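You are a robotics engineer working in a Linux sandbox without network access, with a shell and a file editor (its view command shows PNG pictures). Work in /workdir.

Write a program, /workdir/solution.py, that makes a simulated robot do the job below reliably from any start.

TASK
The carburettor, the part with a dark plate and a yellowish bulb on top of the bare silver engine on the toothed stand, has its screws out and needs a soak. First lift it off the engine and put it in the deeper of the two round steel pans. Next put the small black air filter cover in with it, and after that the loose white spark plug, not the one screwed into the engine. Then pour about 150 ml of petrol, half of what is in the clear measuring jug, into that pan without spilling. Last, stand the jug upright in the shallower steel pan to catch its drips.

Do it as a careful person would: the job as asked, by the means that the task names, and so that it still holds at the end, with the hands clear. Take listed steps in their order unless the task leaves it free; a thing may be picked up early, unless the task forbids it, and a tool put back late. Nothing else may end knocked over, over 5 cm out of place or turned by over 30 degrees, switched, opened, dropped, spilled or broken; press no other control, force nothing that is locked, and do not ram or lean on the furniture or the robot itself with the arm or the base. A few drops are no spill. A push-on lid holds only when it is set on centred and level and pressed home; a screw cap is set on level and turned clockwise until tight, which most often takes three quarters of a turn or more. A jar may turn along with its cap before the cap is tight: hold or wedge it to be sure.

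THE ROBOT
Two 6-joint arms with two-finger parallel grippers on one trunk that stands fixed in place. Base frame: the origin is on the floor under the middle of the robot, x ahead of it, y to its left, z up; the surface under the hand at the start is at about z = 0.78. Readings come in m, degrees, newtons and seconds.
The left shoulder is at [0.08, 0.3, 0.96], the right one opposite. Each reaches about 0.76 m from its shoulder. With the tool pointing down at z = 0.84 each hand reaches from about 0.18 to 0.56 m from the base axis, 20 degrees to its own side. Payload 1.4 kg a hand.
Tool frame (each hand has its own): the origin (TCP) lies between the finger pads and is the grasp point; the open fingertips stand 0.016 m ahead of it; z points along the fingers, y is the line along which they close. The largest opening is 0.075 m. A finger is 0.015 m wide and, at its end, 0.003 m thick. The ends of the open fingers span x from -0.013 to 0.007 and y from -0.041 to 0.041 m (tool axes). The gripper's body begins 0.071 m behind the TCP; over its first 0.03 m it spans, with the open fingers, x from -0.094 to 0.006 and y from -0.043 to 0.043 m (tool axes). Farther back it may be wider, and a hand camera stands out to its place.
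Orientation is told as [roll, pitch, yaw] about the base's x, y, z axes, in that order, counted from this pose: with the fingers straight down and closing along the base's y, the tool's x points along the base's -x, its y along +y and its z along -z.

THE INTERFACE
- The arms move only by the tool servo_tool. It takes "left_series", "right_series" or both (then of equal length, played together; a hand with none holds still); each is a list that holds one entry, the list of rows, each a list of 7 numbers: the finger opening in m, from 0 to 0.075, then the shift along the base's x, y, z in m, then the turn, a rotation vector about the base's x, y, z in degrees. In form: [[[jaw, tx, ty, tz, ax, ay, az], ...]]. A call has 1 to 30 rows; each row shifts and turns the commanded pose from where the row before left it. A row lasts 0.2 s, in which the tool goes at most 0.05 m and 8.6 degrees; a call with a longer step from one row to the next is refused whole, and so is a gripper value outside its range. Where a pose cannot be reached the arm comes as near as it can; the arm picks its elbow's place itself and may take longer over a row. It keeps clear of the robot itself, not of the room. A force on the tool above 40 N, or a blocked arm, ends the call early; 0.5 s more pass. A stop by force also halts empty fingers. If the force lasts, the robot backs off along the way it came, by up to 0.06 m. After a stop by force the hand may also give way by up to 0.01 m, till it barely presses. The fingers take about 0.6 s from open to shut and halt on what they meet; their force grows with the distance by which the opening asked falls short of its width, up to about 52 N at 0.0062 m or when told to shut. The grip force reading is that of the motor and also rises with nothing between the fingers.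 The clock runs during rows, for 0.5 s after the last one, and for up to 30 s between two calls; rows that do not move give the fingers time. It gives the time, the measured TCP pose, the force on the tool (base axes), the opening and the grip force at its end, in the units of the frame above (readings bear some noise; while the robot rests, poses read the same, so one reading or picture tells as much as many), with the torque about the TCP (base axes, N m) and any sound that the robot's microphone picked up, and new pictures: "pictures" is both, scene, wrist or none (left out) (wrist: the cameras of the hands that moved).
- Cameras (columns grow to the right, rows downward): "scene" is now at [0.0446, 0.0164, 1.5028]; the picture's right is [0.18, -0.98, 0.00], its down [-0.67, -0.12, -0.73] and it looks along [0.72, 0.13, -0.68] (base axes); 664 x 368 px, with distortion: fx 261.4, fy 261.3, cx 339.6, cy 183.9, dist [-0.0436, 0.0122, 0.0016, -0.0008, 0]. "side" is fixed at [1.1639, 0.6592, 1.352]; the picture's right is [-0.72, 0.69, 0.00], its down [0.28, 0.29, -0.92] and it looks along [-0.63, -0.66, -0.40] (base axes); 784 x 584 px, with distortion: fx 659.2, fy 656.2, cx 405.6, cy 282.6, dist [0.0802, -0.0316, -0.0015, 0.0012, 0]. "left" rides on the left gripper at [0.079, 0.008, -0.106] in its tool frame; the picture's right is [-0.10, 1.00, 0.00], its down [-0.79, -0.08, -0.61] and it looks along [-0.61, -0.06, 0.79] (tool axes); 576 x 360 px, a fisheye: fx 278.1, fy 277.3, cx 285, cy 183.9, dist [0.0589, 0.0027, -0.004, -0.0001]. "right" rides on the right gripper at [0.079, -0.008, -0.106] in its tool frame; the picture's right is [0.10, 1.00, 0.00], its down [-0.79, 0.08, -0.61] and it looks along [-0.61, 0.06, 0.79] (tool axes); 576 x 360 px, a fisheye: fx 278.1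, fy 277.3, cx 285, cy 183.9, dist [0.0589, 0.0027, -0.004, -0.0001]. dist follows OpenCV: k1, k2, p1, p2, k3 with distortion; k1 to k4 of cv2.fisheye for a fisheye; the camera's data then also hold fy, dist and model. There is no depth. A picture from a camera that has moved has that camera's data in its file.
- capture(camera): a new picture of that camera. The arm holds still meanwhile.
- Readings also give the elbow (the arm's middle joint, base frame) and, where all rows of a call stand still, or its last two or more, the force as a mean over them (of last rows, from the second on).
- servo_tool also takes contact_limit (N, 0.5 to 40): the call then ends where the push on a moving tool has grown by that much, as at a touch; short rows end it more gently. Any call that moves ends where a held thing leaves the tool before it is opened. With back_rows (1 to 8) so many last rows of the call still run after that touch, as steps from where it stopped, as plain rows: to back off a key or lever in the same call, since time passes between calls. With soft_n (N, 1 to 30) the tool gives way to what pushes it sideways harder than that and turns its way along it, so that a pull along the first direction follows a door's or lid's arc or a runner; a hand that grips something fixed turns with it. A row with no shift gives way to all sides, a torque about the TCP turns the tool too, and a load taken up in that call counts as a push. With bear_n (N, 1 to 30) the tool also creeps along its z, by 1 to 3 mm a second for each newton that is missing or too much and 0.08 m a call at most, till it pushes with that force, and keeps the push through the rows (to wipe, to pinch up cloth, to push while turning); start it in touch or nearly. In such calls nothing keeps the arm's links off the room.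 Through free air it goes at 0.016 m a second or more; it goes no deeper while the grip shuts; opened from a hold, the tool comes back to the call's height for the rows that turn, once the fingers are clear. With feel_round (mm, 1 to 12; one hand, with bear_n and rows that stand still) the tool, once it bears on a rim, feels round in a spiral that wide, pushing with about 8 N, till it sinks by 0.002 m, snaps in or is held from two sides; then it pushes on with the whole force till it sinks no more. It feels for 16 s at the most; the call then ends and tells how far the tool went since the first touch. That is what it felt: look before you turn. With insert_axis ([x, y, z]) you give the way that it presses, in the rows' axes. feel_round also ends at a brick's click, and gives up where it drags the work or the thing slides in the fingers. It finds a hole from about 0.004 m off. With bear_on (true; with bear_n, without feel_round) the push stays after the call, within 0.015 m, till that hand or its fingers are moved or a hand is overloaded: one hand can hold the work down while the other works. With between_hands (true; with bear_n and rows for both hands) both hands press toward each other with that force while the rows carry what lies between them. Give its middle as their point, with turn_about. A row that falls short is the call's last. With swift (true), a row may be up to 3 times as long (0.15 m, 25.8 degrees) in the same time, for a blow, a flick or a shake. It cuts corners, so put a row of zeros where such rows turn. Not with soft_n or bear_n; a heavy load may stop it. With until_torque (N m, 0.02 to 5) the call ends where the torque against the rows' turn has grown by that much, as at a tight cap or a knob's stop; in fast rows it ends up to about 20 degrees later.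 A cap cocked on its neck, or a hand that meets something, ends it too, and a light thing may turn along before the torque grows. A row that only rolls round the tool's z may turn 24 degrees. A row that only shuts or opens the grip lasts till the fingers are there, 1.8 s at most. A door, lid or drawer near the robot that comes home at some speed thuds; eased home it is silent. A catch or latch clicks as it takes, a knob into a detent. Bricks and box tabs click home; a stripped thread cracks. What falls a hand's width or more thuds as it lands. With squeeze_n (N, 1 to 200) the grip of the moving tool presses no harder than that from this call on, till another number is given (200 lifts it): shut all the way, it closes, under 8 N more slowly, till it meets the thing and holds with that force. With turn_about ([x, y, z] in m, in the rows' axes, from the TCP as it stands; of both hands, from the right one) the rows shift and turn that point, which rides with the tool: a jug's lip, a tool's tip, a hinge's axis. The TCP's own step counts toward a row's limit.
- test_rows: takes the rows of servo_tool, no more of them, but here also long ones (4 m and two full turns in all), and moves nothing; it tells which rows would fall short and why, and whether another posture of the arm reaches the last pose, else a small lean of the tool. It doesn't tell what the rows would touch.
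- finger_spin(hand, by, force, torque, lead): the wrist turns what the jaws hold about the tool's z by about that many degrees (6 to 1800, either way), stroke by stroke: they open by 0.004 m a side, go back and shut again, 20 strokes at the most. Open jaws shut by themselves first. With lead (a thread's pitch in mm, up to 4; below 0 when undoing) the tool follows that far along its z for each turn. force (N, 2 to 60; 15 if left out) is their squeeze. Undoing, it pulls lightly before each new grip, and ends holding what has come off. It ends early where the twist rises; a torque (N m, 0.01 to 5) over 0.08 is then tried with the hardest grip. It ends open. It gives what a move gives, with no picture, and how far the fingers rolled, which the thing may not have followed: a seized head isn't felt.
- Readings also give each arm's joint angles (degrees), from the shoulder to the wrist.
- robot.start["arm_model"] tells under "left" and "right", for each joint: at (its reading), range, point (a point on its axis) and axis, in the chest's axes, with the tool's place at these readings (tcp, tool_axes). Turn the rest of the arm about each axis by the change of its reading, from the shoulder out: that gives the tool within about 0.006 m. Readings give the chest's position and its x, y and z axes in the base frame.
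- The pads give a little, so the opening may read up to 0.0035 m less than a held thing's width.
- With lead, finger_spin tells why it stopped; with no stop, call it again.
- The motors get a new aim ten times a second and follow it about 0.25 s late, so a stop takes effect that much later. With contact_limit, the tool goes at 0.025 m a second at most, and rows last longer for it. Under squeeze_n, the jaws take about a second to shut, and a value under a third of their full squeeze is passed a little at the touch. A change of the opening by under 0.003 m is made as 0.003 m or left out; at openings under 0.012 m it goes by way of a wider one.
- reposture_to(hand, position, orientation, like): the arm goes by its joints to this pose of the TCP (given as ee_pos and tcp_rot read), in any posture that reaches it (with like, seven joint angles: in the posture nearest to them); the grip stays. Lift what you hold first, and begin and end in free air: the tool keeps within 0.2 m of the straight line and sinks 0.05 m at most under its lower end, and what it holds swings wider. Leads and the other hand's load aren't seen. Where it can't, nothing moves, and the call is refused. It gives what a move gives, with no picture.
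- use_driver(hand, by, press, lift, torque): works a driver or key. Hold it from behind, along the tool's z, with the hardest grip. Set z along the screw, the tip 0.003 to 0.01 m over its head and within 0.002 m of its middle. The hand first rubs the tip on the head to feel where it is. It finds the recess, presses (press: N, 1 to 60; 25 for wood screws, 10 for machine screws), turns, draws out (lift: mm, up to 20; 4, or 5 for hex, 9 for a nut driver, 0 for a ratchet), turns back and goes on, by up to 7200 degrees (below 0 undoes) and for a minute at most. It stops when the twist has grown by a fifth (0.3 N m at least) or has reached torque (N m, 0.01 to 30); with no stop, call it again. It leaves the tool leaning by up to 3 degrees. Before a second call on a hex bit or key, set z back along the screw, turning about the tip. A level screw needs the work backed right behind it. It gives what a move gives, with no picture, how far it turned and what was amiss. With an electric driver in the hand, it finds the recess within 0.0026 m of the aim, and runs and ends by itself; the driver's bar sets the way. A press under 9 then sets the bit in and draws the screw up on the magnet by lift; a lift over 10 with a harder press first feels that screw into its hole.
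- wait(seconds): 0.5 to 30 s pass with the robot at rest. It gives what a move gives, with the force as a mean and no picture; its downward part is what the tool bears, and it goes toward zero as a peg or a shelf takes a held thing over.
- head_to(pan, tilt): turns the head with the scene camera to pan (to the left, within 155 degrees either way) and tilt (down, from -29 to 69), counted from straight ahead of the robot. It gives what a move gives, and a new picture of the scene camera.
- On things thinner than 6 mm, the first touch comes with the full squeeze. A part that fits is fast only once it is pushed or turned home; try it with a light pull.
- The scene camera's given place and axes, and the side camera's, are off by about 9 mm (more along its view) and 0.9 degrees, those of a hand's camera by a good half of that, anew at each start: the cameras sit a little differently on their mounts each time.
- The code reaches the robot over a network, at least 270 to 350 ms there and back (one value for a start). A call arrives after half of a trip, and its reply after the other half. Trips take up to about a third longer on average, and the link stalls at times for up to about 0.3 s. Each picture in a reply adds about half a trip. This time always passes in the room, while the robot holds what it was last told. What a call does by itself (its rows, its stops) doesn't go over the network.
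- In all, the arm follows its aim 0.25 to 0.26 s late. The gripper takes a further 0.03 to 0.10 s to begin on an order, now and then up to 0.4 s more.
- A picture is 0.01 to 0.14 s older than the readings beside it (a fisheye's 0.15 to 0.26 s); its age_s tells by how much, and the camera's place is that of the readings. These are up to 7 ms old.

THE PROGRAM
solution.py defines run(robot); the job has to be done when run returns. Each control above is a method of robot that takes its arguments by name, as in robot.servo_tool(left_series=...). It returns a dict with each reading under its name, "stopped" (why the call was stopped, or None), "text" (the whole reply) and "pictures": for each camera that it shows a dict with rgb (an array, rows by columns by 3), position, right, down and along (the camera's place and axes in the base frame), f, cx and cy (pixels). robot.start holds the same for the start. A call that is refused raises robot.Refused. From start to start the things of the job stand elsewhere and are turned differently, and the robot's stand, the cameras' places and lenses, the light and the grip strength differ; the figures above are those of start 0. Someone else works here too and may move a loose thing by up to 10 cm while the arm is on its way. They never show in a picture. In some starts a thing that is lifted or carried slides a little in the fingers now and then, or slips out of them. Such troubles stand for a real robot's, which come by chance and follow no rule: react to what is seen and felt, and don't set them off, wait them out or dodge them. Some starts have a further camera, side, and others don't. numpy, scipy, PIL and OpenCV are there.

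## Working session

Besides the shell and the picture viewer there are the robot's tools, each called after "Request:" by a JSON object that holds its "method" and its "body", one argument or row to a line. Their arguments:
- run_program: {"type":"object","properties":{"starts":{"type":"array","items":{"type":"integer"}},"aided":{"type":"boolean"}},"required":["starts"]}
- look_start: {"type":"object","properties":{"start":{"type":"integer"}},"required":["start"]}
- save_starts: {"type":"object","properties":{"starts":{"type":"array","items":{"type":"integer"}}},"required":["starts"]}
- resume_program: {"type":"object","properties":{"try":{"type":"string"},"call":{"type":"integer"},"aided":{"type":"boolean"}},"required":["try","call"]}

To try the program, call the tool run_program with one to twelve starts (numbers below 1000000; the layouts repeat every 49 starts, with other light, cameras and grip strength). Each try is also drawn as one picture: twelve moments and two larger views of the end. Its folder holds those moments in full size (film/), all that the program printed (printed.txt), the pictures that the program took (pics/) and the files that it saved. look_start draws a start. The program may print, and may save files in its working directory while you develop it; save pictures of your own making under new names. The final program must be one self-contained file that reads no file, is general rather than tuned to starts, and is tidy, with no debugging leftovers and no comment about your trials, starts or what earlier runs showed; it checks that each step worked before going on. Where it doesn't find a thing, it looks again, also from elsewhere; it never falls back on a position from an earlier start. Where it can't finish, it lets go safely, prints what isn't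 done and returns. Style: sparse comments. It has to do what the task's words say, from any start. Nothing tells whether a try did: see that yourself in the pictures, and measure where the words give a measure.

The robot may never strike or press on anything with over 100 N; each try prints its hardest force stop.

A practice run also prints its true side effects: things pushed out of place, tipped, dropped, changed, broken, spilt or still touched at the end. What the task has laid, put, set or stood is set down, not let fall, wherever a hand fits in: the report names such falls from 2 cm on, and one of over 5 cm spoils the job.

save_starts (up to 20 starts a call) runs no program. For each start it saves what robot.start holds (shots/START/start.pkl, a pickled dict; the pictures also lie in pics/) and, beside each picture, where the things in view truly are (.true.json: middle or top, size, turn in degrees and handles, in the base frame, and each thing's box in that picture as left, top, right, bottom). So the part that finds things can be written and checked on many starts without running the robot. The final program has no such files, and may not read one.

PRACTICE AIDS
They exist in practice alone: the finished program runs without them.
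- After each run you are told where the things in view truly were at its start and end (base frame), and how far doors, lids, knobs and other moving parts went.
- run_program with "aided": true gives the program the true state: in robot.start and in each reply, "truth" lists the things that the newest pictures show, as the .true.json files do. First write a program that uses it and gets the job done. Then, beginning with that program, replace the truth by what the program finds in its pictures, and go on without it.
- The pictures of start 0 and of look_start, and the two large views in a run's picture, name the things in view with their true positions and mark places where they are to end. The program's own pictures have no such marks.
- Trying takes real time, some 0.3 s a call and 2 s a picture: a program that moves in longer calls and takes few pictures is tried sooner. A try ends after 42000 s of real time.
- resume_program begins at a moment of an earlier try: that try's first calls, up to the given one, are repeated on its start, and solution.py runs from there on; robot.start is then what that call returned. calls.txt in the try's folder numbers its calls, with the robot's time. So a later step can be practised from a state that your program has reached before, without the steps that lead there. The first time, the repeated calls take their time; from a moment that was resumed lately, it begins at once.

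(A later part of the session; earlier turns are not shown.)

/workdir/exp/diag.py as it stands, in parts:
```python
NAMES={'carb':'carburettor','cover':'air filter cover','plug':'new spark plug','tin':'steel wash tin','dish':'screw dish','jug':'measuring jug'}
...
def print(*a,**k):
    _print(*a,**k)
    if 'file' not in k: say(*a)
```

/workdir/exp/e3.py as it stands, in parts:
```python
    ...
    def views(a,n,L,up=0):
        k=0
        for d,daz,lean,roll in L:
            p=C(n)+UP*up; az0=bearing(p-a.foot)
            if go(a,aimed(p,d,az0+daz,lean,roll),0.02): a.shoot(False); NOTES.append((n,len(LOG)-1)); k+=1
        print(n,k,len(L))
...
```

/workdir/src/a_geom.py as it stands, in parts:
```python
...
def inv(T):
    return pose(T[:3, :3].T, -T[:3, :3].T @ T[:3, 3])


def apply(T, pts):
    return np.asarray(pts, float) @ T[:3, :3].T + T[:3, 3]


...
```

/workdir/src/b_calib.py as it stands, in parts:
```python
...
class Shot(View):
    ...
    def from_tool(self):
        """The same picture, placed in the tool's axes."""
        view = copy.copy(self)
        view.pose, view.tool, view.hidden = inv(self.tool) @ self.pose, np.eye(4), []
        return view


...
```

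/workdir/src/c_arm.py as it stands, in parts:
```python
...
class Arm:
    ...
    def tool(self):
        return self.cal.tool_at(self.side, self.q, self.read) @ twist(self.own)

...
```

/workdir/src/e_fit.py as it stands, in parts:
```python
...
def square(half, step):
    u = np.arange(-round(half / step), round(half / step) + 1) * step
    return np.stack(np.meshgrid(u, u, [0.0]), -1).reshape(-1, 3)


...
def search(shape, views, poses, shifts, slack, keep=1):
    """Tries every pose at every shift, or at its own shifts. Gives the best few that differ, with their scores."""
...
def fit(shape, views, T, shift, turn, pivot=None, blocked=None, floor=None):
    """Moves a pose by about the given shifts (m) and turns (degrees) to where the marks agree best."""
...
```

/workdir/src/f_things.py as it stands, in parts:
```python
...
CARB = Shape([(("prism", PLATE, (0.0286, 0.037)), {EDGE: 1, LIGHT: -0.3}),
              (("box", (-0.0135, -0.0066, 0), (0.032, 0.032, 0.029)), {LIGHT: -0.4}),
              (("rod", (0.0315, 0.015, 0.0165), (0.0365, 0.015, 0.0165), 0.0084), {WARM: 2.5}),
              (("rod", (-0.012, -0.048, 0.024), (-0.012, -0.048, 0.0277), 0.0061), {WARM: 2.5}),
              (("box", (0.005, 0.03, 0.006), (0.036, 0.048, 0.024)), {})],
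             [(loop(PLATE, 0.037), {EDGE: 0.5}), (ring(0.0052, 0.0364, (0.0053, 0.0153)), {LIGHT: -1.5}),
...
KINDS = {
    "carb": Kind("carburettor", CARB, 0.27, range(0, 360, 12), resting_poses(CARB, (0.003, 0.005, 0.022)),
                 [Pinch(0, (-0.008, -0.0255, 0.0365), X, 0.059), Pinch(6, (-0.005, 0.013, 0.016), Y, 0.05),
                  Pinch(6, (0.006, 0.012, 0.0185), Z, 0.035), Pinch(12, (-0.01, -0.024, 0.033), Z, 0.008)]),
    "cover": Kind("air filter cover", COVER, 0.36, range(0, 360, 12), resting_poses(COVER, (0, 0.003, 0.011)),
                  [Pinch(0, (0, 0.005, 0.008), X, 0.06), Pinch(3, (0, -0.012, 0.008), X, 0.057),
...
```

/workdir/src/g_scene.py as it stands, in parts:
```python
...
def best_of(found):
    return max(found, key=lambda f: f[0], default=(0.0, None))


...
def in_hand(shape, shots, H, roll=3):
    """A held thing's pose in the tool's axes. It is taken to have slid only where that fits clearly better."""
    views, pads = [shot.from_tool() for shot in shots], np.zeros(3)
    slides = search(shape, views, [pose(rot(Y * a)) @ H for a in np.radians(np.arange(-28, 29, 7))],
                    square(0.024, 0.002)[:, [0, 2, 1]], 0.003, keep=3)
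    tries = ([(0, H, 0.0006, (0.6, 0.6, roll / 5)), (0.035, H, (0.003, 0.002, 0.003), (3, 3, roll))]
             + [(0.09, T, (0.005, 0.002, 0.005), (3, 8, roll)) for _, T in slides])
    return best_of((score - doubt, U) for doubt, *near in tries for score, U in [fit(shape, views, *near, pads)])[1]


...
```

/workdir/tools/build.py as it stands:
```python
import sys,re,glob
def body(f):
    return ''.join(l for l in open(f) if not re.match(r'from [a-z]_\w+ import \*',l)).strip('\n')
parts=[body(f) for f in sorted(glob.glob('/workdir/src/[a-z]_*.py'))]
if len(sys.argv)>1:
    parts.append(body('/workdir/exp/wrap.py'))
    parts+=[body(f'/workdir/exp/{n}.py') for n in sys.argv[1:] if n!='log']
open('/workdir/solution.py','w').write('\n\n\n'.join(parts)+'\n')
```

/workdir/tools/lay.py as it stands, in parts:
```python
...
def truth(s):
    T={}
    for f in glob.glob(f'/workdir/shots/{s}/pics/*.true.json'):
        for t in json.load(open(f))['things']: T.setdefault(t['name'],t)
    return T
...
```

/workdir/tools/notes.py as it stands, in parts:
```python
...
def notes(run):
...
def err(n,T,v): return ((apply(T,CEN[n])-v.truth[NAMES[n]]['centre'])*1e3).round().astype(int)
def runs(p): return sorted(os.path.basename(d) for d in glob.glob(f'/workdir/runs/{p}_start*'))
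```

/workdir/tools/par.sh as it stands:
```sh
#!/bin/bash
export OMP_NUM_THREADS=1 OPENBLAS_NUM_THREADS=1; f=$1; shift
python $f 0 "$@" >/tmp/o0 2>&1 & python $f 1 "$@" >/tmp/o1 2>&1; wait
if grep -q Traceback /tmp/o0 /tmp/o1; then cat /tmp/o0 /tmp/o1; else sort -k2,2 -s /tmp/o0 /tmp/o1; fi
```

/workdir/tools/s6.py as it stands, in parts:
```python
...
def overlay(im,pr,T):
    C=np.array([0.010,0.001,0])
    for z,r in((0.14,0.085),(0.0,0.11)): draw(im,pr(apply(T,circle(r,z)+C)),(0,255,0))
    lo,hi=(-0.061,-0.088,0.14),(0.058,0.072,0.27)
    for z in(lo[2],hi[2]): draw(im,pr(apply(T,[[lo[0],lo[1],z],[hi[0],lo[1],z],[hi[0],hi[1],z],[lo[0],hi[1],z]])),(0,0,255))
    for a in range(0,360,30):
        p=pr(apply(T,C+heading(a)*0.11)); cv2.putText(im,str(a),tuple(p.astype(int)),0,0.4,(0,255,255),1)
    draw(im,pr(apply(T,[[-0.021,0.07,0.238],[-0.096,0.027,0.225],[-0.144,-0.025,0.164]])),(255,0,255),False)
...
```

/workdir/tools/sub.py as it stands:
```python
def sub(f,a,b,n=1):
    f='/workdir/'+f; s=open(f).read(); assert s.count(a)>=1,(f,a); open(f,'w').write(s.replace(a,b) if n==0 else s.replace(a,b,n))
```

```bash
cd /workdir; cat > /tmp/t6.py <<'E'
import sys,time; sys.path[:0]=['/workdir/tools','/workdir/src']
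from notes import *
c,N=notes('025_start269')
I=[n for n in N if n.what=='in_hand' and n.name=='carb']
ims=[]
for n in I[:4]:
    v=n.views[0]; f=v.from_tool()
    print(v.i,[round(fit(CARB,[f],H,0.0006,0.6,np.zeros(3))[0],2) for H in (n.T,n.out)],round(fit(CARB,[f],n.T,(0.003,0.002,0.003),3,np.zeros(3))[0],2),inv(n.T)[:3,3].round(3),inv(n.out)[:3,3].round(3),inv(n.T)[:3,2].round(2))
    ims.append(np.vstack([overlay(f,CARB,n.T,0.08),overlay(f,CARB,n.out,0.08)]))
cv2.imwrite('/workdir/v/m.png',np.hstack(ims))
E
python /tmp/t6.py
```

```text
78 [0.44, 0.51] 0.51 [-0.008 -0.025  0.041] [-0.009 -0.027  0.039] [ 0.    0.66 -0.75]
238 [0.04, 0.4] 0.24 [-0.008 -0.027  0.04 ] [-0.007  0.013  0.02 ] [-0.   -0.76 -0.65]
244 [0.17, 0.4] 0.25 [-0.007  0.013  0.02 ] [-0.006  0.037  0.034] [-0.07 -0.85 -0.53]
252 [0.35, 0.33] 0.39 [-0.006  0.037  0.034] [-0.007  0.019  0.04 ] [-0.04 -0.91 -0.41]
```

View /workdir/v/m.png

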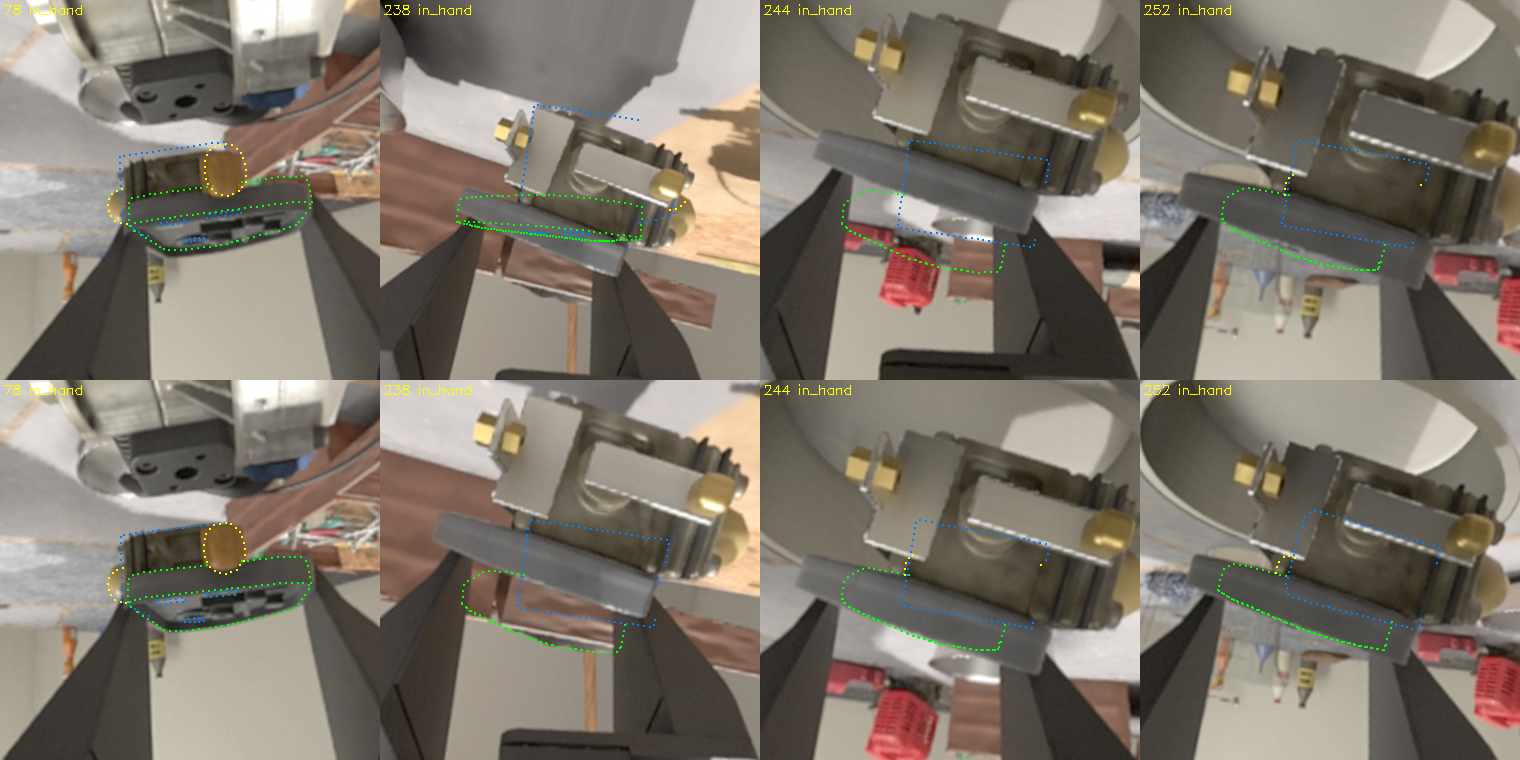

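```bash
cd /workdir; python - <<'E'
import glob,re,numpy as np
n=0
for f in sorted(glob.glob('runs/0[12][0-9]_start*/diag.txt')):
    for l in open(f):
        m=re.search(r'in_hand (\w+) was err (\S+) yaw (\S+) tilt (\d+)/(\d+) now err (\S+) yaw (\S+) tilt (\d+)/(\d+)',l)
        if m:
            n+=1
            a,b=(np.linalg.norm([float(x) for x in m.group(k).split(',')]) for k in (2,6))
            if (max(a,b)>11 or abs(int(m.group(4))-int(m.group(5)))>5 or abs(int(m.group(8))-int(m.group(9)))>5) and f[5:8]>='019' and '024_start228' not in f: print(f[5:-9],l.strip()[:125])
print(n)
E
```

```text
019_start18 [124] in_hand cover was err -15,9,-0 yaw 6 tilt 5/4 now err -15,4,0 yaw 2 tilt 7/4 w 0.0348 1s
019_start18 [131] in_hand cover was err 5,16,0 yaw 1 tilt 1/6 now err 4,2,-0 yaw 3 tilt 6/6 w 0.0347 1s
019_start20 [134] in_hand carb was err -8,-8,1 yaw -9 tilt 1/4 now err -3,-9,-1 yaw -3 tilt 4/4 w 0.0588 1s
019_start28 [133] in_hand cover was err -2,2,5 yaw 1 tilt 1/12 now err -0,1,-3 yaw -0 tilt 3/12 w 0.0574 1s
019_start28 [140] in_hand cover was err -1,1,-3 yaw 0 tilt 1/9 now err -1,0,-4 yaw -0 tilt 3/9 w 0.0574 1s
020_start52 [141] in_hand carb was err 4,2,3 yaw 9 tilt 172/174 now err 3,0,2 yaw 1 tilt 167/174 w 0.051 1s
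020_start52 [146] in_hand carb was err 2,2,2 yaw 1 tilt 179/172 now err 5,2,-1 yaw -4 tilt 174/172 w 0.051 1s
020_start57 [147] in_hand carb was err -10,6,1 yaw 1 tilt 175/178 now err -6,1,0 yaw 3 tilt 175/178 w 0.0479 1s
020_start57 [198] in_hand cover was err -4,11,-1 yaw 1 tilt 3/2 now err 1,2,-0 yaw 0 tilt 3/2 w 0.0348 1s
020_start60 [322] in_hand carb was err 4,-2,13 yaw -0 tilt 177/176 now err 2,-3,1 yaw -5 tilt 178/176 w 0.0378 1s
020_start60 [328] in_hand carb was err 1,-2,3 yaw -4 tilt 180/174 now err 6,2,-3 yaw -2 tilt 178/174 w 0.0378 1s
023_start112 [77] in_hand carb was err -3,-4,9 yaw -2 tilt 0/7 now err -8,-1,7 yaw -8 tilt 6/7 w 0.0585 1s
023_start112 [86] in_hand carb was err -2,-6,6 yaw -3 tilt 0/2 now err -1,-10,5 yaw -3 tilt 5/2 w 0.0585 1s
025_start248 [85] in_hand carb was err -2,-4,4 yaw -0 tilt 0/6 now err -4,-6,4 yaw -2 tilt 4/6 w 0.0587 1s
025_start269 [238] in_hand carb was err 7,6,1 yaw -2 tilt 9/6 now err 36,31,19 yaw -1 tilt 10/6 w 0.0586 1s
025_start269 [244] in_hand carb was err 49,0,6 yaw 1 tilt 23/20 now err 62,-2,-21 yaw -3 tilt 30/20 w 0.0586 1s
025_start269 [252] in_hand carb was err 48,-38,-8 yaw -4 tilt 22/14 now err 36,-27,-6 yaw -10 tilt 19/14 w 0.0586 1s
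025_start269 [259] in_hand carb was err 47,-2,-12 yaw -10 tilt 23/15 now err 50,-3,-15 yaw -13 tilt 24/15 w 0.0586 1s
025_start269 [266] in_hand carb was err -33,-39,-2 yaw -14 tilt 31/29 now err -32,-39,-3 yaw -13 tilt 31/29 w 0.0583 0s
463
```

```bash
cd /workdir; python - <<'E'
import sys; sys.path[:0]=['/workdir/tools']
from sub import sub
sub('src/g_scene.py','''np.radians(np.arange(-28, 29, 7))],
                    square(0.024, 0.002)''','''np.radians(np.arange(-21, 22, 7))],
                    square(0.016, 0.002)''')
sub('src/g_scene.py','''    tries = ([(0, H, 0.0006, (0.6, 0.6, roll / 5)), (0.035, H, (0.003, 0.002, 0.003), (3, 3, roll))]
             + [(0.09, T, (0.005, 0.002, 0.005), (3, 8, roll)) for _, T in slides])
    return best_of((score - doubt, U) for doubt, *near in tries for score, U in [fit(shape, views, *near, pads)])[1]
''','''    tries = ([(0, H, 0.0006, (0.6, 0.6, roll / 5)), (0.02, H, (0.003, 0.002, 0.003), (3, 3, roll))]
             + [(0.05, T, (0.003, 0.002, 0.003), (3, 5, roll)) for _, T in slides])
    return best_of((score - doubt - 6 * np.linalg.norm(apply(U - H, shape.hull), axis=1).mean(), U)
                   for doubt, *near in tries for score, U in [fit(shape, views, *near, pads)])[1]
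''')
E
grep -n "def apply" -A3 src/a_geom.py; cat > tools/inh2.py <<'E'
import sys,time; sys.path[:0]=['/workdir/tools','/workdir/src']
from notes import *
import collections
E=collections.defaultdict(list)
for run in [r for p in sys.argv[2:] for r in runs(p)][int(sys.argv[1])::2]:
    if run=='024_start228': continue
    c,N=notes(run)
    for n in N:
        if n.what!='in_hand' or len(n.views)>1: continue
        v=n.views[-1]; H=in_hand(KINDS[n.name].shape,n.views,n.T,0 if n.name=='jug' else 3)
        e=[np.linalg.norm(err(n.name,v.tool@U,v)) for U in (n.T,n.out,H)]
        t=[abs(math.degrees(math.acos(min(1,(v.tool@U)[2,2])))-v.truth[NAMES[n.name]]['tilt']) for U in (n.T,n.out,H)]
        if max(e)>11: print('r',run,v.i,n.name,np.round(e),np.round(t))
        if e[0]<25: E[n.name].append(e+t)
for k,x in E.items(): print('z z',k,len(x),np.mean(x,0).round(2))
E
time bash tools/par.sh tools/inh2.py 019 020 023 024 025
```

```text
57:def apply(T, pts):
58-    return np.asarray(pts, float) @ T[:3, :3].T + T[:3, 3]
59-
60-
r 019_start18 124 cover [17. 16.  4.] [1. 3. 1.]
r 019_start18 131 cover [17.  4.  4.] [5. 0. 0.]
r 019_start20 134 carb [11. 10. 10.] [3. 0. 0.]
r 020_start57 147 carb [12.  6. 10.] [3. 3. 3.]
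r 020_start57 198 cover [12.  2.  2.] [1. 1. 1.]
r 020_start60 322 carb [14.  4.  4.] [1. 2. 2.]
r 023_start112 86 carb [ 9. 11. 11.] [2. 3. 4.]
r 025_start269 238 carb [ 9. 51.  8.] [3. 4. 7.]
r 025_start269 244 carb [49. 65. 59.] [ 3. 10.  8.]
r 025_start269 252 carb [62. 45. 61.] [8. 5. 7.]
r 025_start269 259 carb [49. 52. 52.] [8. 9. 9.]
r 025_start269 266 carb [51. 51. 51.] [2. 2. 2.]
z z carb 48 [4.2  4.6  4.4  0.82 0.55 0.5 ]
z z cover 47 [4.35 3.26 2.88 1.22 1.15 0.95]
z z jug 54 [4.72 4.25 4.25 0.37 0.32 0.35]
z z carb 51 [4.74 6.35 5.28 1.74 1.23 1.24]
z z cover 42 [3.46 2.98 3.03 0.85 0.72 0.74]
z z jug 56 [4.18 3.99 3.95 0.36 0.45 0.4 ]
real	1m23.184s
user	2m37.480s
sys	0m2.178s
```

```bash
cd /workdir; python tools/build.py; awk 'length>120' solution.py; python tools/unused.py; python tools/build.py diag
```

```text
(no output)
```

Request:
{"method": "run_program", "body": {
  "starts": [294,296,299,303,306,313,314,317,319,320],
  "aided": true
}}

```text
start 294: the program ran to its end; ended at 904 s after 347 calls; force stops 0; side effects: none; picture: runs/026_start294/film.png
truly, at the start (base frame, m): carburettor middle [0.562, 0.174, 1.049], turned -125.0 degrees; steel wash tin middle [0.472, -0.097, 0.809], turned 101.0 degrees; air filter cover middle [0.556, 0.428, 0.793], turned 12.0 degrees; new spark plug middle [0.4, 0.284, 0.789], turned -90.0 degrees; measuring jug middle [0.541, -0.415, 0.852], turned -93.0 degrees; screw dish middle [0.785, -0.272, 0.801], turned -14.0 degrees; starter cup middle [0.541, 0.187, 0.982], turned to 0.0 degrees (shut 0.0, open 360.0); sprocket engine stand middle [0.557, 0.165, 0.85], turned -90.0 degrees; bare engine middle [0.556, 0.18, 0.985], turned -125.0 degrees; choke lever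 middle [0.533, 0.198, 1.059], turned to 0.0 degrees (shut 0.0, open 40.0); intake block middle [0.567, 0.159, 1.021], turned -125.0 degrees; stop switch wire middle [0.639, 0.237, 0.992]; primer bulb middle [0.549, 0.133, 1.046], slid to -0.0 (shut 0.0, open 0.006); throttle lever middle [0.581, 0.138, 1.046], turned to -0.0 degrees (shut 0.0, open 60.0); spark plug middle [0.621, 0.113, 0.97], turned -125.0 degrees; oily cotton rag middle [0.662, -0.638, 0.794]
truly, at the end (base frame, m): carburettor middle [0.472, -0.085, 0.802], turned -170.0 degrees; steel wash tin middle [0.479, -0.095, 0.809], turned 101.0 degrees; air filter cover middle [0.462, -0.084, 0.834], turned 18.0 degrees; new spark plug middle [0.522, -0.11, 0.792], turned 1.0 degrees; measuring jug middle [0.781, -0.284, 0.866], turned -107.0 degrees; screw dish middle [0.785, -0.272, 0.801], turned -14.0 degrees
truly, parts that move: starter cup turns from 0 (shut) to 360 (open) degrees: 0 at the start, 0 to 0 on the way, 0 at the end; choke lever turns from 0 (shut) to 40 (open) degrees: 0 at the start, 0 to 0 on the way, 0 at the end; primer bulb slides from 0 (shut) to 6 (open) mm: -0 at the start, -0 to -0 on the way, -0 at the end; throttle lever turns from 0 (shut) to 60 (open) degrees: -0 at the start, -0 to -0 on the way, -0 at the end; toolbox hasp turns from 186 (shut) to 0 (open) degrees: -0 at the start, -0 to -0 on the way, -0 at the end
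   [127] stopped: stopped in row 10 (left hand): the held thing left the tool; the commanded pose is now the measured one
Trouble: stopped in row 10 (left hand): the held thing left the tool; the commanded pose is now the measured one
Done; poured about 153 of 302 ml.
cpu 131 real 4050

start 296: the program ran to its end; ended at 855 s after 326 calls; force stops 0; side effects: none; picture: runs/026_start296/film.png
truly, at the start (base frame, m): carburettor middle [0.512, 0.174, 1.049], turned -125.0 degrees; steel wash tin middle [0.382, -0.09, 0.809], turned -92.0 degrees; air filter cover middle [0.499, 0.374, 0.793], turned -127.0 degrees; new spark plug middle [0.35, 0.284, 0.789], turned -90.0 degrees; measuring jug middle [0.404, -0.453, 0.852], turned -67.0 degrees; screw dish middle [0.73, -0.204, 0.801], turned 52.0 degrees; starter cup middle [0.491, 0.187, 0.982], turned to 0.0 degrees (shut 0.0, open 360.0); sprocket engine stand middle [0.507, 0.165, 0.85], turned -90.0 degrees; bare engine middle [0.506, 0.18, 0.985], turned -125.0 degrees; choke lever middle [0.483, 0.198, 1.059], turned to 0.0 degrees (shut 0.0, open 40.0); intake block middle [0.517, 0.159, 1.021], turned -125.0 degrees; primer bulb middle [0.499, 0.133, 1.046], slid to -0.0 (shut 0.0, open 0.006); stop switch wire middle [0.589, 0.237, 0.992]; throttle lever middle [0.531, 0.138, 1.046], turned to -0.0 degrees (shut 0.0, open 60.0); spark plug middle [0.571, 0.113, 0.97], turned -125.0 degrees; oily cotton rag middle [0.612, -0.638, 0.794]
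truly, at the end (base frame, m): carburettor middle [0.378, -0.088, 0.802], turned -169.0 degrees; steel wash tin middle [0.383, -0.091, 0.809], turned -93.0 degrees; air filter cover middle [0.366, -0.087, 0.834], turned -161.0 degrees; new spark plug middle [0.423, -0.119, 0.792], turned 41.0 degrees; measuring jug middle [0.728, -0.218, 0.866], turned -69.0 degrees; screw dish middle [0.73, -0.204, 0.801], turned 53.0 degrees
truly, parts that move: starter cup turns from 0 (shut) to 360 (open) degrees: 0 at the start, 0 to 0 on the way, 0 at the end; choke lever turns from 0 (shut) to 40 (open) degrees: 0 at the start, 0 to 0 on the way, 0 at the end; primer bulb slides from 0 (shut) to 6 (open) mm: -0 at the start, -0 to -0 on the way, -0 at the end; throttle lever turns from 0 (shut) to 60 (open) degrees: -0 at the start, -0 to -0 on the way, -0 at the end; toolbox hasp turns from 186 (shut) to 0 (open) degrees: -0 at the start, -0 to -0 on the way, -0 at the end
Trouble: the air filter cover has been moved
Done; poured about 148 of 302 ml.
cpu 135 real 4036

start 299: the program ran to its end; ended at 884 s after 342 calls; force stops 0; side effects: none; picture: runs/026_start299/film.png
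truly, at the start (base frame, m): carburettor middle [0.462, 0.174, 1.049], turned -125.0 degrees; steel wash tin middle [0.471, -0.16, 0.809], turned 21.0 degrees; air filter cover middle [0.405, 0.387, 0.793], turned 32.0 degrees; new spark plug middle [0.3, 0.284, 0.789], turned -90.0 degrees; measuring jug middle [0.394, -0.436, 0.852], turned -19.0 degrees; screw dish middle [0.665, -0.251, 0.801], turned 0.0 degrees; sprocket engine stand middle [0.457, 0.165, 0.85], turned -90.0 degrees; starter cup middle [0.441, 0.187, 0.982], turned to 0.0 degrees (shut 0.0, open 360.0); bare engine middle [0.456, 0.18, 0.985], turned -125.0 degrees; choke lever middle [0.433, 0.198, 1.059], turned to 0.0 degrees (shut 0.0, open 40.0); intake block middle [0.467, 0.159, 1.021], turned -125.0 degrees; stop switch wire middle [0.539, 0.237, 0.992]; primer bulb middle [0.449, 0.133, 1.046], slid to -0.0 (shut 0.0, open 0.006); throttle lever middle [0.481, 0.138, 1.046], turned to -0.0 degrees (shut 0.0, open 60.0); spark plug middle [0.521, 0.113, 0.97], turned -125.0 degrees; oily cotton rag middle [0.562, -0.638, 0.794]
truly, at the end (base frame, m): carburettor middle [0.467, -0.159, 0.802], turned -168.0 degrees; steel wash tin middle [0.473, -0.159, 0.809], turned 22.0 degrees; air filter cover middle [0.449, -0.155, 0.834], turned 42.0 degrees; new spark plug middle [0.522, -0.137, 0.793], turned -113.0 degrees; measuring jug middle [0.664, -0.263, 0.866], turned -78.0 degrees; screw dish middle [0.665, -0.251, 0.801], turned 0.0 degrees; starter cup middle [0.441, 0.187, 0.982], turned to 0.0 degrees (shut 0.0, open 360.0); bare engine middle [0.456, 0.18, 0.985], turned -125.0 degrees
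truly, parts that move: starter cup turns from 0 (shut) to 360 (open) degrees: 0 at the start, 0 to 0 on the way, 0 at the end; choke lever turns from 0 (shut) to 40 (open) degrees: 0 at the start, 0 to 0.2 on the way, 0.2 at the end; primer bulb slides from 0 (shut) to 6 (open) mm: -0 at the start, -0 to -0 on the way, -0 at the end; throttle lever turns from 0 (shut) to 60 (open) degrees: -0 at the start, -0 to -0 on the way, -0 at the end; toolbox hasp turns from 186 (shut) to 0 (open) degrees: -0 at the start, -0 to -0 on the way, -0 at the end
Done; poured about 148 of 306 ml.
cpu 138 real 4558

start 303: the program ran to its end; ended at 927 s after 356 calls; force stops 0; side effects: none; picture: runs/026_start303/film.png
truly, at the start (base frame, m): carburettor middle [0.512, 0.174, 1.049], turned -125.0 degrees; steel wash tin middle [0.416, -0.138, 0.809], turned 0.0 degrees; air filter cover middle [0.393, 0.407, 0.793], turned 39.0 degrees; new spark plug middle [0.35, 0.284, 0.789], turned -90.0 degrees; measuring jug middle [0.516, -0.391, 0.852], turned 116.0 degrees; screw dish middle [0.714, -0.262, 0.801], turned 73.0 degrees; starter cup middle [0.491, 0.187, 0.982], turned to 0.0 degrees (shut 0.0, open 360.0); sprocket engine stand middle [0.507, 0.165, 0.85], turned -90.0 degrees; bare engine middle [0.506, 0.18, 0.985], turned -125.0 degrees; choke lever middle [0.483, 0.198, 1.059], turned to 0.0 degrees (shut 0.0, open 40.0); intake block middle [0.517, 0.159, 1.021], turned -125.0 degrees; primer bulb middle [0.499, 0.133, 1.046], slid to -0.0 (shut 0.0, open 0.006); stop switch wire middle [0.589, 0.237, 0.992]; throttle lever middle [0.531, 0.138, 1.046], turned to -0.0 degrees (shut 0.0, open 60.0); spark plug middle [0.571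, 0.113, 0.97], turned -125.0 degrees; oily cotton rag middle [0.612, -0.638, 0.794]
truly, at the end (base frame, m): carburettor middle [0.413, -0.129, 0.802], turned -169.0 degrees; steel wash tin middle [0.418, -0.137, 0.809], turned 0.0 degrees; air filter cover middle [0.4, -0.126, 0.834], turned 20.0 degrees; new spark plug middle [0.46, -0.158, 0.793], turned -146.0 degrees; measuring jug middle [0.689, -0.328, 0.866], turned -64.0 degrees; screw dish middle [0.68, -0.316, 0.801], turned 73.0 degrees
truly, parts that move: starter cup turns from 0 (shut) to 360 (open) degrees: 0 at the start, 0 to 0 on the way, 0 at the end; choke lever turns from 0 (shut) to 40 (open) degrees: 0 at the start, 0 to 0 on the way, 0 at the end; primer bulb slides from 0 (shut) to 6 (open) mm: -0 at the start, -0 to -0 on the way, -0 at the end; throttle lever turns from 0 (shut) to 60 (open) degrees: -0 at the start, -0 to -0 on the way, -0 at the end
Done; poured about 150 of 289 ml.
cpu 143 real 4227

start 306: the program ran to its end; ended at 911 s after 357 calls; force stops 0; side effects: none; picture: runs/026_start306/film.png
truly, at the start (base frame, m): carburettor middle [0.512, 0.174, 1.049], turned -125.0 degrees; steel wash tin middle [0.434, -0.079, 0.809], turned 11.0 degrees; air filter cover middle [0.45, 0.338, 0.793], turned -102.0 degrees; new spark plug middle [0.35, 0.284, 0.789], turned -90.0 degrees; measuring jug middle [0.444, -0.265, 0.852], turned 173.0 degrees; screw dish middle [0.648, -0.107, 0.801], turned -76.0 degrees; starter cup middle [0.491, 0.187, 0.982], turned to 0.0 degrees (shut 0.0, open 360.0); sprocket engine stand middle [0.507, 0.165, 0.85], turned -90.0 degrees; bare engine middle [0.506, 0.18, 0.985], turned -125.0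 degrees; choke lever middle [0.483, 0.198, 1.059], turned to 0.0 degrees (shut 0.0, open 40.0); intake block middle [0.517, 0.159, 1.021], turned -125.0 degrees; primer bulb middle [0.499, 0.133, 1.046], slid to -0.0 (shut 0.0, open 0.006); stop switch wire middle [0.589, 0.237, 0.992]; throttle lever middle [0.531, 0.138, 1.046], turned to -0.0 degrees (shut 0.0, open 60.0); spark plug middle [0.571, 0.113, 0.97], turned -125.0 degrees
truly, at the end (base frame, m): carburettor middle [0.429, -0.067, 0.802], turned -158.0 degrees; steel wash tin middle [0.436, -0.078, 0.809], turned 11.0 degrees; air filter cover middle [0.421, -0.072, 0.834], turned -161.0 degrees; new spark plug middle [0.48, -0.074, 0.793], turned -124.0 degrees; measuring jug middle [0.695, -0.172, 0.866], turned -55.0 degrees; screw dish middle [0.695, -0.158, 0.801], turned -80.0 degrees
truly, parts that move: starter cup turns from 0 (shut) to 360 (open) degrees: 0 at the start, 0 to 0 on the way, 0 at the end; choke lever turns from 0 (shut) to 40 (open) degrees: 0 at the start, 0 to 0.6 on the way, 0.6 at the end; primer bulb slides from 0 (shut) to 6 (open) mm: -0 at the start, -0 to -0 on the way, -0 at the end; throttle lever turns from 0 (shut) to 60 (open) degrees: -0 at the start, -0 to -0 on the way, -0 at the end; toolbox hasp turns from 186 (shut) to 0 (open) degrees: -0 at the start, -0 to -0 on the way, -0 at the end
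Done; poured about 157 of 300 ml.
cpu 131 real 4149

start 313: the program ran to its end; ended at 904 s after 349 calls; force stops 0; side effects: none; picture: runs/026_start313/film.png
truly, at the start (base frame, m): carburettor middle [0.462, 0.174, 1.049], turned -125.0 degrees; steel wash tin middle [0.416, -0.177, 0.809], turned -82.0 degrees; air filter cover middle [0.354, 0.46, 0.793], turned 38.0 degrees; new spark plug middle [0.3, 0.284, 0.789], turned -90.0 degrees; measuring jug middle [0.462, -0.401, 0.852], turned 73.0 degrees; screw dish middle [0.649, -0.09, 0.801], turned 100.0 degrees; sprocket engine stand middle [0.457, 0.165, 0.85], turned -90.0 degrees; starter cup middle [0.441, 0.187, 0.982], turned to 0.0 degrees (shut 0.0, open 360.0); bare engine middle [0.456, 0.18, 0.985], turned -125.0 degrees; choke lever middle [0.433, 0.198, 1.059], turned to 0.0 degrees (shut 0.0, open 40.0); intake block middle [0.467, 0.159, 1.021], turned -125.0 degrees; stop switch wire middle [0.539, 0.237, 0.992]; primer bulb middle [0.449, 0.133, 1.046], slid to -0.0 (shut 0.0, open 0.006); throttle lever middle [0.481, 0.138, 1.046], turned to -0.0 degrees (shut 0.0, open 60.0); spark plug middle [0.521, 0.113, 0.97], turned -125.0 degrees; oily cotton rag middle [0.562, -0.638, 0.794]
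truly, at the end (base frame, m): carburettor middle [0.416, -0.178, 0.802], turned -170.0 degrees; steel wash tin middle [0.419, -0.178, 0.809], turned -82.0 degrees; air filter cover middle [0.404, -0.174, 0.834], turned 16.0 degrees; new spark plug middle [0.456, -0.21, 0.798], turned 135.0 degrees; measuring jug middle [0.641, -0.099, 0.866], turned -128.0 degrees; screw dish middle [0.649, -0.09, 0.801], turned 100.0 degrees; starter cup middle [0.441, 0.187, 0.982], turned to 0.0 degrees (shut 0.0, open 360.0); throttle lever middle [0.404, -0.217, 0.799], turned to -0.0 degrees (shut 0.0, open 60.0); primer bulb middle [0.378, -0.197, 0.799], slid to -0.0 (shut 0.0, open 0.006); bare engine middle [0.456, 0.18, 0.985], turned -125.0 degrees
truly, parts that move: starter cup turns from 0 (shut) to 360 (open) degrees: 0 at the start, 0 to 0 on the way, 0 at the end; choke lever turns from 0 (shut) to 40 (open) degrees: 0 at the start, 0 to 0 on the way, 0 at the end; primer bulb slides from 0 (shut) to 6 (open) mm: -0 at the start, -0 to -0 on the way, -0 at the end; throttle lever turns from 0 (shut) to 60 (open) degrees: -0 at the start, -0 to -0 on the way, -0 at the end; toolbox hasp turns from 186 (shut) to 0 (open) degrees: -0 at the start, -0 to -0 on the way, -0 at the end
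Done; poured about 145 of 301 ml.
cpu 136 real 3797

start 314: the program ran to its end; ended at 825 s after 326 calls; force stops 0; side effects: none; picture: runs/026_start314/film.png
truly, at the start (base frame, m): carburettor middle [0.512, 0.174, 1.049], turned -125.0 degrees; steel wash tin middle [0.389, -0.133, 0.809], turned 129.0 degrees; air filter cover middle [0.544, 0.391, 0.793], turned -165.0 degrees; new spark plug middle [0.35, 0.284, 0.789], turned -90.0 degrees; measuring jug middle [0.526, -0.444, 0.852], turned -125.0 degrees; screw dish middle [0.748, -0.246, 0.801], turned 88.0 degrees; starter cup middle [0.491, 0.187, 0.982], turned to 0.0 degrees (shut 0.0, open 360.0); sprocket engine stand middle [0.507, 0.165, 0.85], turned -90.0 degrees; bare engine middle [0.506, 0.18, 0.985], turned -125.0 degrees; choke lever middle [0.483, 0.198, 1.059], turned to 0.0 degrees (shut 0.0, open 40.0); intake block middle [0.517, 0.159, 1.021], turned -125.0 degrees; primer bulb middle [0.499, 0.133, 1.046], slid to -0.0 (shut 0.0, open 0.006); stop switch wire middle [0.589, 0.237, 0.992]; throttle lever middle [0.531, 0.138, 1.046], turned to -0.0 degrees (shut 0.0, open 60.0); spark plug middle [0.571, 0.113, 0.97], turned -125.0 degrees; oily cotton rag middle [0.612, -0.638, 0.794]
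truly, at the end (base frame, m): carburettor middle [0.393, -0.135, 0.802], turned -173.0 degrees; steel wash tin middle [0.398, -0.138, 0.809], turned 125.0 degrees; air filter cover middle [0.358, -0.117, 0.816], turned -175.0 degrees; new spark plug middle [0.428, -0.172, 0.799], turned -137.0 degrees; measuring jug middle [0.751, -0.262, 0.866], turned -90.0 degrees; screw dish middle [0.748, -0.246, 0.801], turned 88.0 degrees
truly, parts that move: starter cup turns from 0 (shut) to 360 (open) degrees: 0 at the start, 0 to 0 on the way, 0 at the end; choke lever turns from 0 (shut) to 40 (open) degrees: 0 at the start, 0 to 0.1 on the way, 0.1 at the end; primer bulb slides from 0 (shut) to 6 (open) mm: -0 at the start, -0 to -0 on the way, -0 at the end; throttle lever turns from 0 (shut) to 60 (open) degrees: -0 at the start, -0 to -0 on the way, -0 at the end; toolbox hasp turns from 186 (shut) to 0 (open) degrees: -0 at the start, -0 to -0 on the way, -0 at the end
Done; poured about 155 of 303 ml.
cpu 122 real 3958

start 317: the program ran to its end; ended at 891 s after 356 calls; force stops 0; side effects: none; picture: runs/026_start317/film.png
truly, at the start (base frame, m): carburettor middle [0.462, 0.174, 1.049], turned -125.0 degrees; steel wash tin middle [0.344, -0.1, 0.809], turned 107.0 degrees; air filter cover middle [0.3, 0.43, 0.793], turned 153.0 degrees; new spark plug middle [0.3, 0.284, 0.789], turned -90.0 degrees; measuring jug middle [0.388, -0.455, 0.852], turned -115.0 degrees; screw dish middle [0.627, -0.102, 0.801], turned 97.0 degrees; sprocket engine stand middle [0.457, 0.165, 0.85], turned -90.0 degrees; starter cup middle [0.441, 0.187, 0.982], turned to 0.0 degrees (shut 0.0, open 360.0); bare engine middle [0.456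, 0.18, 0.985], turned -125.0 degrees; choke lever middle [0.433, 0.198, 1.059], turned to 0.0 degrees (shut 0.0, open 40.0); intake block middle [0.467, 0.159, 1.021], turned -125.0 degrees; stop switch wire middle [0.539, 0.237, 0.992]; primer bulb middle [0.449, 0.133, 1.046], slid to -0.0 (shut 0.0, open 0.006); throttle lever middle [0.481, 0.138, 1.046], turned to -0.0 degrees (shut 0.0, open 60.0); oily cotton rag middle [0.562, -0.638, 0.794]
truly, at the end (base frame, m): carburettor middle [0.336, -0.094, 0.802], turned -164.0 degrees; steel wash tin middle [0.346, -0.099, 0.809], turned 107.0 degrees; air filter cover middle [0.331, -0.09, 0.834], turned 20.0 degrees; new spark plug middle [0.39, -0.098, 0.793], turned -28.0 degrees; measuring jug middle [0.633, -0.108, 0.866], turned -36.0 degrees; screw dish middle [0.627, -0.102, 0.801], turned 97.0 degrees; starter cup middle [0.441, 0.187, 0.982], turned to 0.0 degrees (shut 0.0, open 360.0); bare engine middle [0.456, 0.18, 0.985], turned -125.0 degrees
truly, parts that move: starter cup turns from 0 (shut) to 360 (open) degrees: 0 at the start, 0 to 0 on the way, 0 at the end; choke lever turns from 0 (shut) to 40 (open) degrees: 0 at the start, 0 to 0 on the way, 0 at the end; primer bulb slides from 0 (shut) to 6 (open) mm: -0 at the start, -0 to -0 on the way, -0 at the end; throttle lever turns from 0 (shut) to 60 (open) degrees: -0 at the start, -0 to -0 on the way, -0 at the end; toolbox hasp turns from 186 (shut) to 0 (open) degrees: -0 at the start, -0 to -0 on the way, -0 at the end
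Trouble: the air filter cover has been moved
Done; poured about 148 of 301 ml.
cpu 139 real 3997

start 319: the program ran to its end; ended at 799 s after 312 calls; force stops 0; side effects: none; picture: runs/026_start319/film.png
truly, at the start (base frame, m): carburettor middle [0.512, 0.174, 1.049], turned -125.0 degrees; steel wash tin middle [0.429, -0.155, 0.809], turned 179.0 degrees; air filter cover middle [0.364, 0.392, 0.793], turned -76.0 degrees; new spark plug middle [0.35, 0.284, 0.789], turned -90.0 degrees; measuring jug middle [0.52, -0.403, 0.852], turned -144.0 degrees; screw dish middle [0.747, -0.253, 0.801], turned 2.0 degrees; starter cup middle [0.491, 0.187, 0.982], turned to 0.0 degrees (shut 0.0, open 360.0); sprocket engine stand middle [0.507, 0.165, 0.85], turned -90.0 degrees; bare engine middle [0.506, 0.18, 0.985], turned -125.0 degrees; choke lever middle [0.483, 0.198, 1.059], turned to 0.0 degrees (shut 0.0, open 40.0); intake block middle [0.517, 0.159, 1.021], turned -125.0 degrees; primer bulb middle [0.499, 0.133, 1.046], slid to -0.0 (shut 0.0, open 0.006); stop switch wire middle [0.589, 0.237, 0.992]; spark plug middle [0.571, 0.113, 0.97], turned -125.0 degrees; oily cotton rag middle [0.612, -0.638, 0.794]
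truly, at the end (base frame, m): carburettor middle [0.427, -0.147, 0.802], turned -171.0 degrees; steel wash tin middle [0.433, -0.156, 0.809], turned 179.0 degrees; air filter cover middle [0.419, -0.143, 0.834], turned -160.0 degrees; new spark plug middle [0.463, -0.191, 0.798], turned 98.0 degrees; measuring jug middle [0.756, -0.267, 0.866], turned -80.0 degrees; screw dish middle [0.747, -0.253, 0.801], turned 2.0 degrees
truly, parts that move: starter cup turns from 0 (shut) to 360 (open) degrees: 0 at the start, 0 to 0 on the way, 0 at the end; choke lever turns from 0 (shut) to 40 (open) degrees: 0 at the start, 0 to 0.1 on the way, 0.1 at the end; primer bulb slides from 0 (shut) to 6 (open) mm: -0 at the start, -0 to -0 on the way, -0 at the end; throttle lever turns from 0 (shut) to 60 (open) degrees: -0 at the start, -0 to -0 on the way, -0 at the end; toolbox hasp turns from 186 (shut) to 0 (open) degrees: -0 at the start, -0 to -0 on the way, -0 at the end
Done; poured about 147 of 305 ml.
cpu 116 real 4148

start 320: the program ran to its end; ended at 828 s after 328 calls; force stops 0; side effects: none; picture: runs/026_start320/film.png
truly, at the start (base frame, m): carburettor middle [0.462, 0.174, 1.049], turned -125.0 degrees; steel wash tin middle [0.41, -0.121, 0.809], turned -179.0 degrees; air filter cover middle [0.428, 0.374, 0.793], turned -165.0 degrees; new spark plug middle [0.3, 0.284, 0.789], turned -90.0 degrees; measuring jug middle [0.34, -0.408, 0.852], turned 7.0 degrees; screw dish middle [0.675, -0.071, 0.801], turned -37.0 degrees; sprocket engine stand middle [0.457, 0.165, 0.85], turned -90.0 degrees; starter cup middle [0.441, 0.187, 0.982], turned to 0.0 degrees (shut 0.0, open 360.0); bare engine middle [0.456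, 0.18, 0.985], turned -125.0 degrees; choke lever middle [0.433, 0.198, 1.059], turned to 0.0 degrees (shut 0.0, open 40.0); intake block middle [0.467, 0.159, 1.021], turned -125.0 degrees; stop switch wire middle [0.539, 0.237, 0.992]; primer bulb middle [0.449, 0.133, 1.046], slid to -0.0 (shut 0.0, open 0.006); throttle lever middle [0.481, 0.138, 1.046], turned to -0.0 degrees (shut 0.0, open 60.0); spark plug middle [0.521, 0.113, 0.97], turned -125.0 degrees; oily cotton rag middle [0.562, -0.638, 0.794]
truly, at the end (base frame, m): carburettor middle [0.406, -0.11, 0.802], turned -168.0 degrees; steel wash tin middle [0.41, -0.121, 0.809], turned -179.0 degrees; air filter cover middle [0.396, -0.107, 0.834], turned -161.0 degrees; new spark plug middle [0.45, -0.148, 0.792], turned 2.0 degrees; measuring jug middle [0.678, -0.081, 0.866], turned -56.0 degrees; screw dish middle [0.675, -0.071, 0.801], turned -37.0 degrees; starter cup middle [0.441, 0.187, 0.982], turned to 0.0 degrees (shut 0.0, open 360.0); bare engine middle [0.456, 0.18, 0.985], turned -125.0 degrees
truly, parts that move: starter cup turns from 0 (shut) to 360 (open) degrees: 0 at the start, 0 to 0 on the way, 0 at the end; choke lever turns from 0 (shut) to 40 (open) degrees: 0 at the start, 0 to 0 on the way, 0 at the end; primer bulb slides from 0 (shut) to 6 (open) mm: -0 at the start, -0 to -0 on the way, -0 at the end; throttle lever turns from 0 (shut) to 60 (open) degrees: -0 at the start, -0 to -0 on the way, -0 at the end; toolbox hasp turns from 186 (shut) to 0 (open) degrees: -0 at the start, -0 to -0 on the way, -0 at the end
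Done; poured about 148 of 301 ml.
cpu 125 real 4009
```

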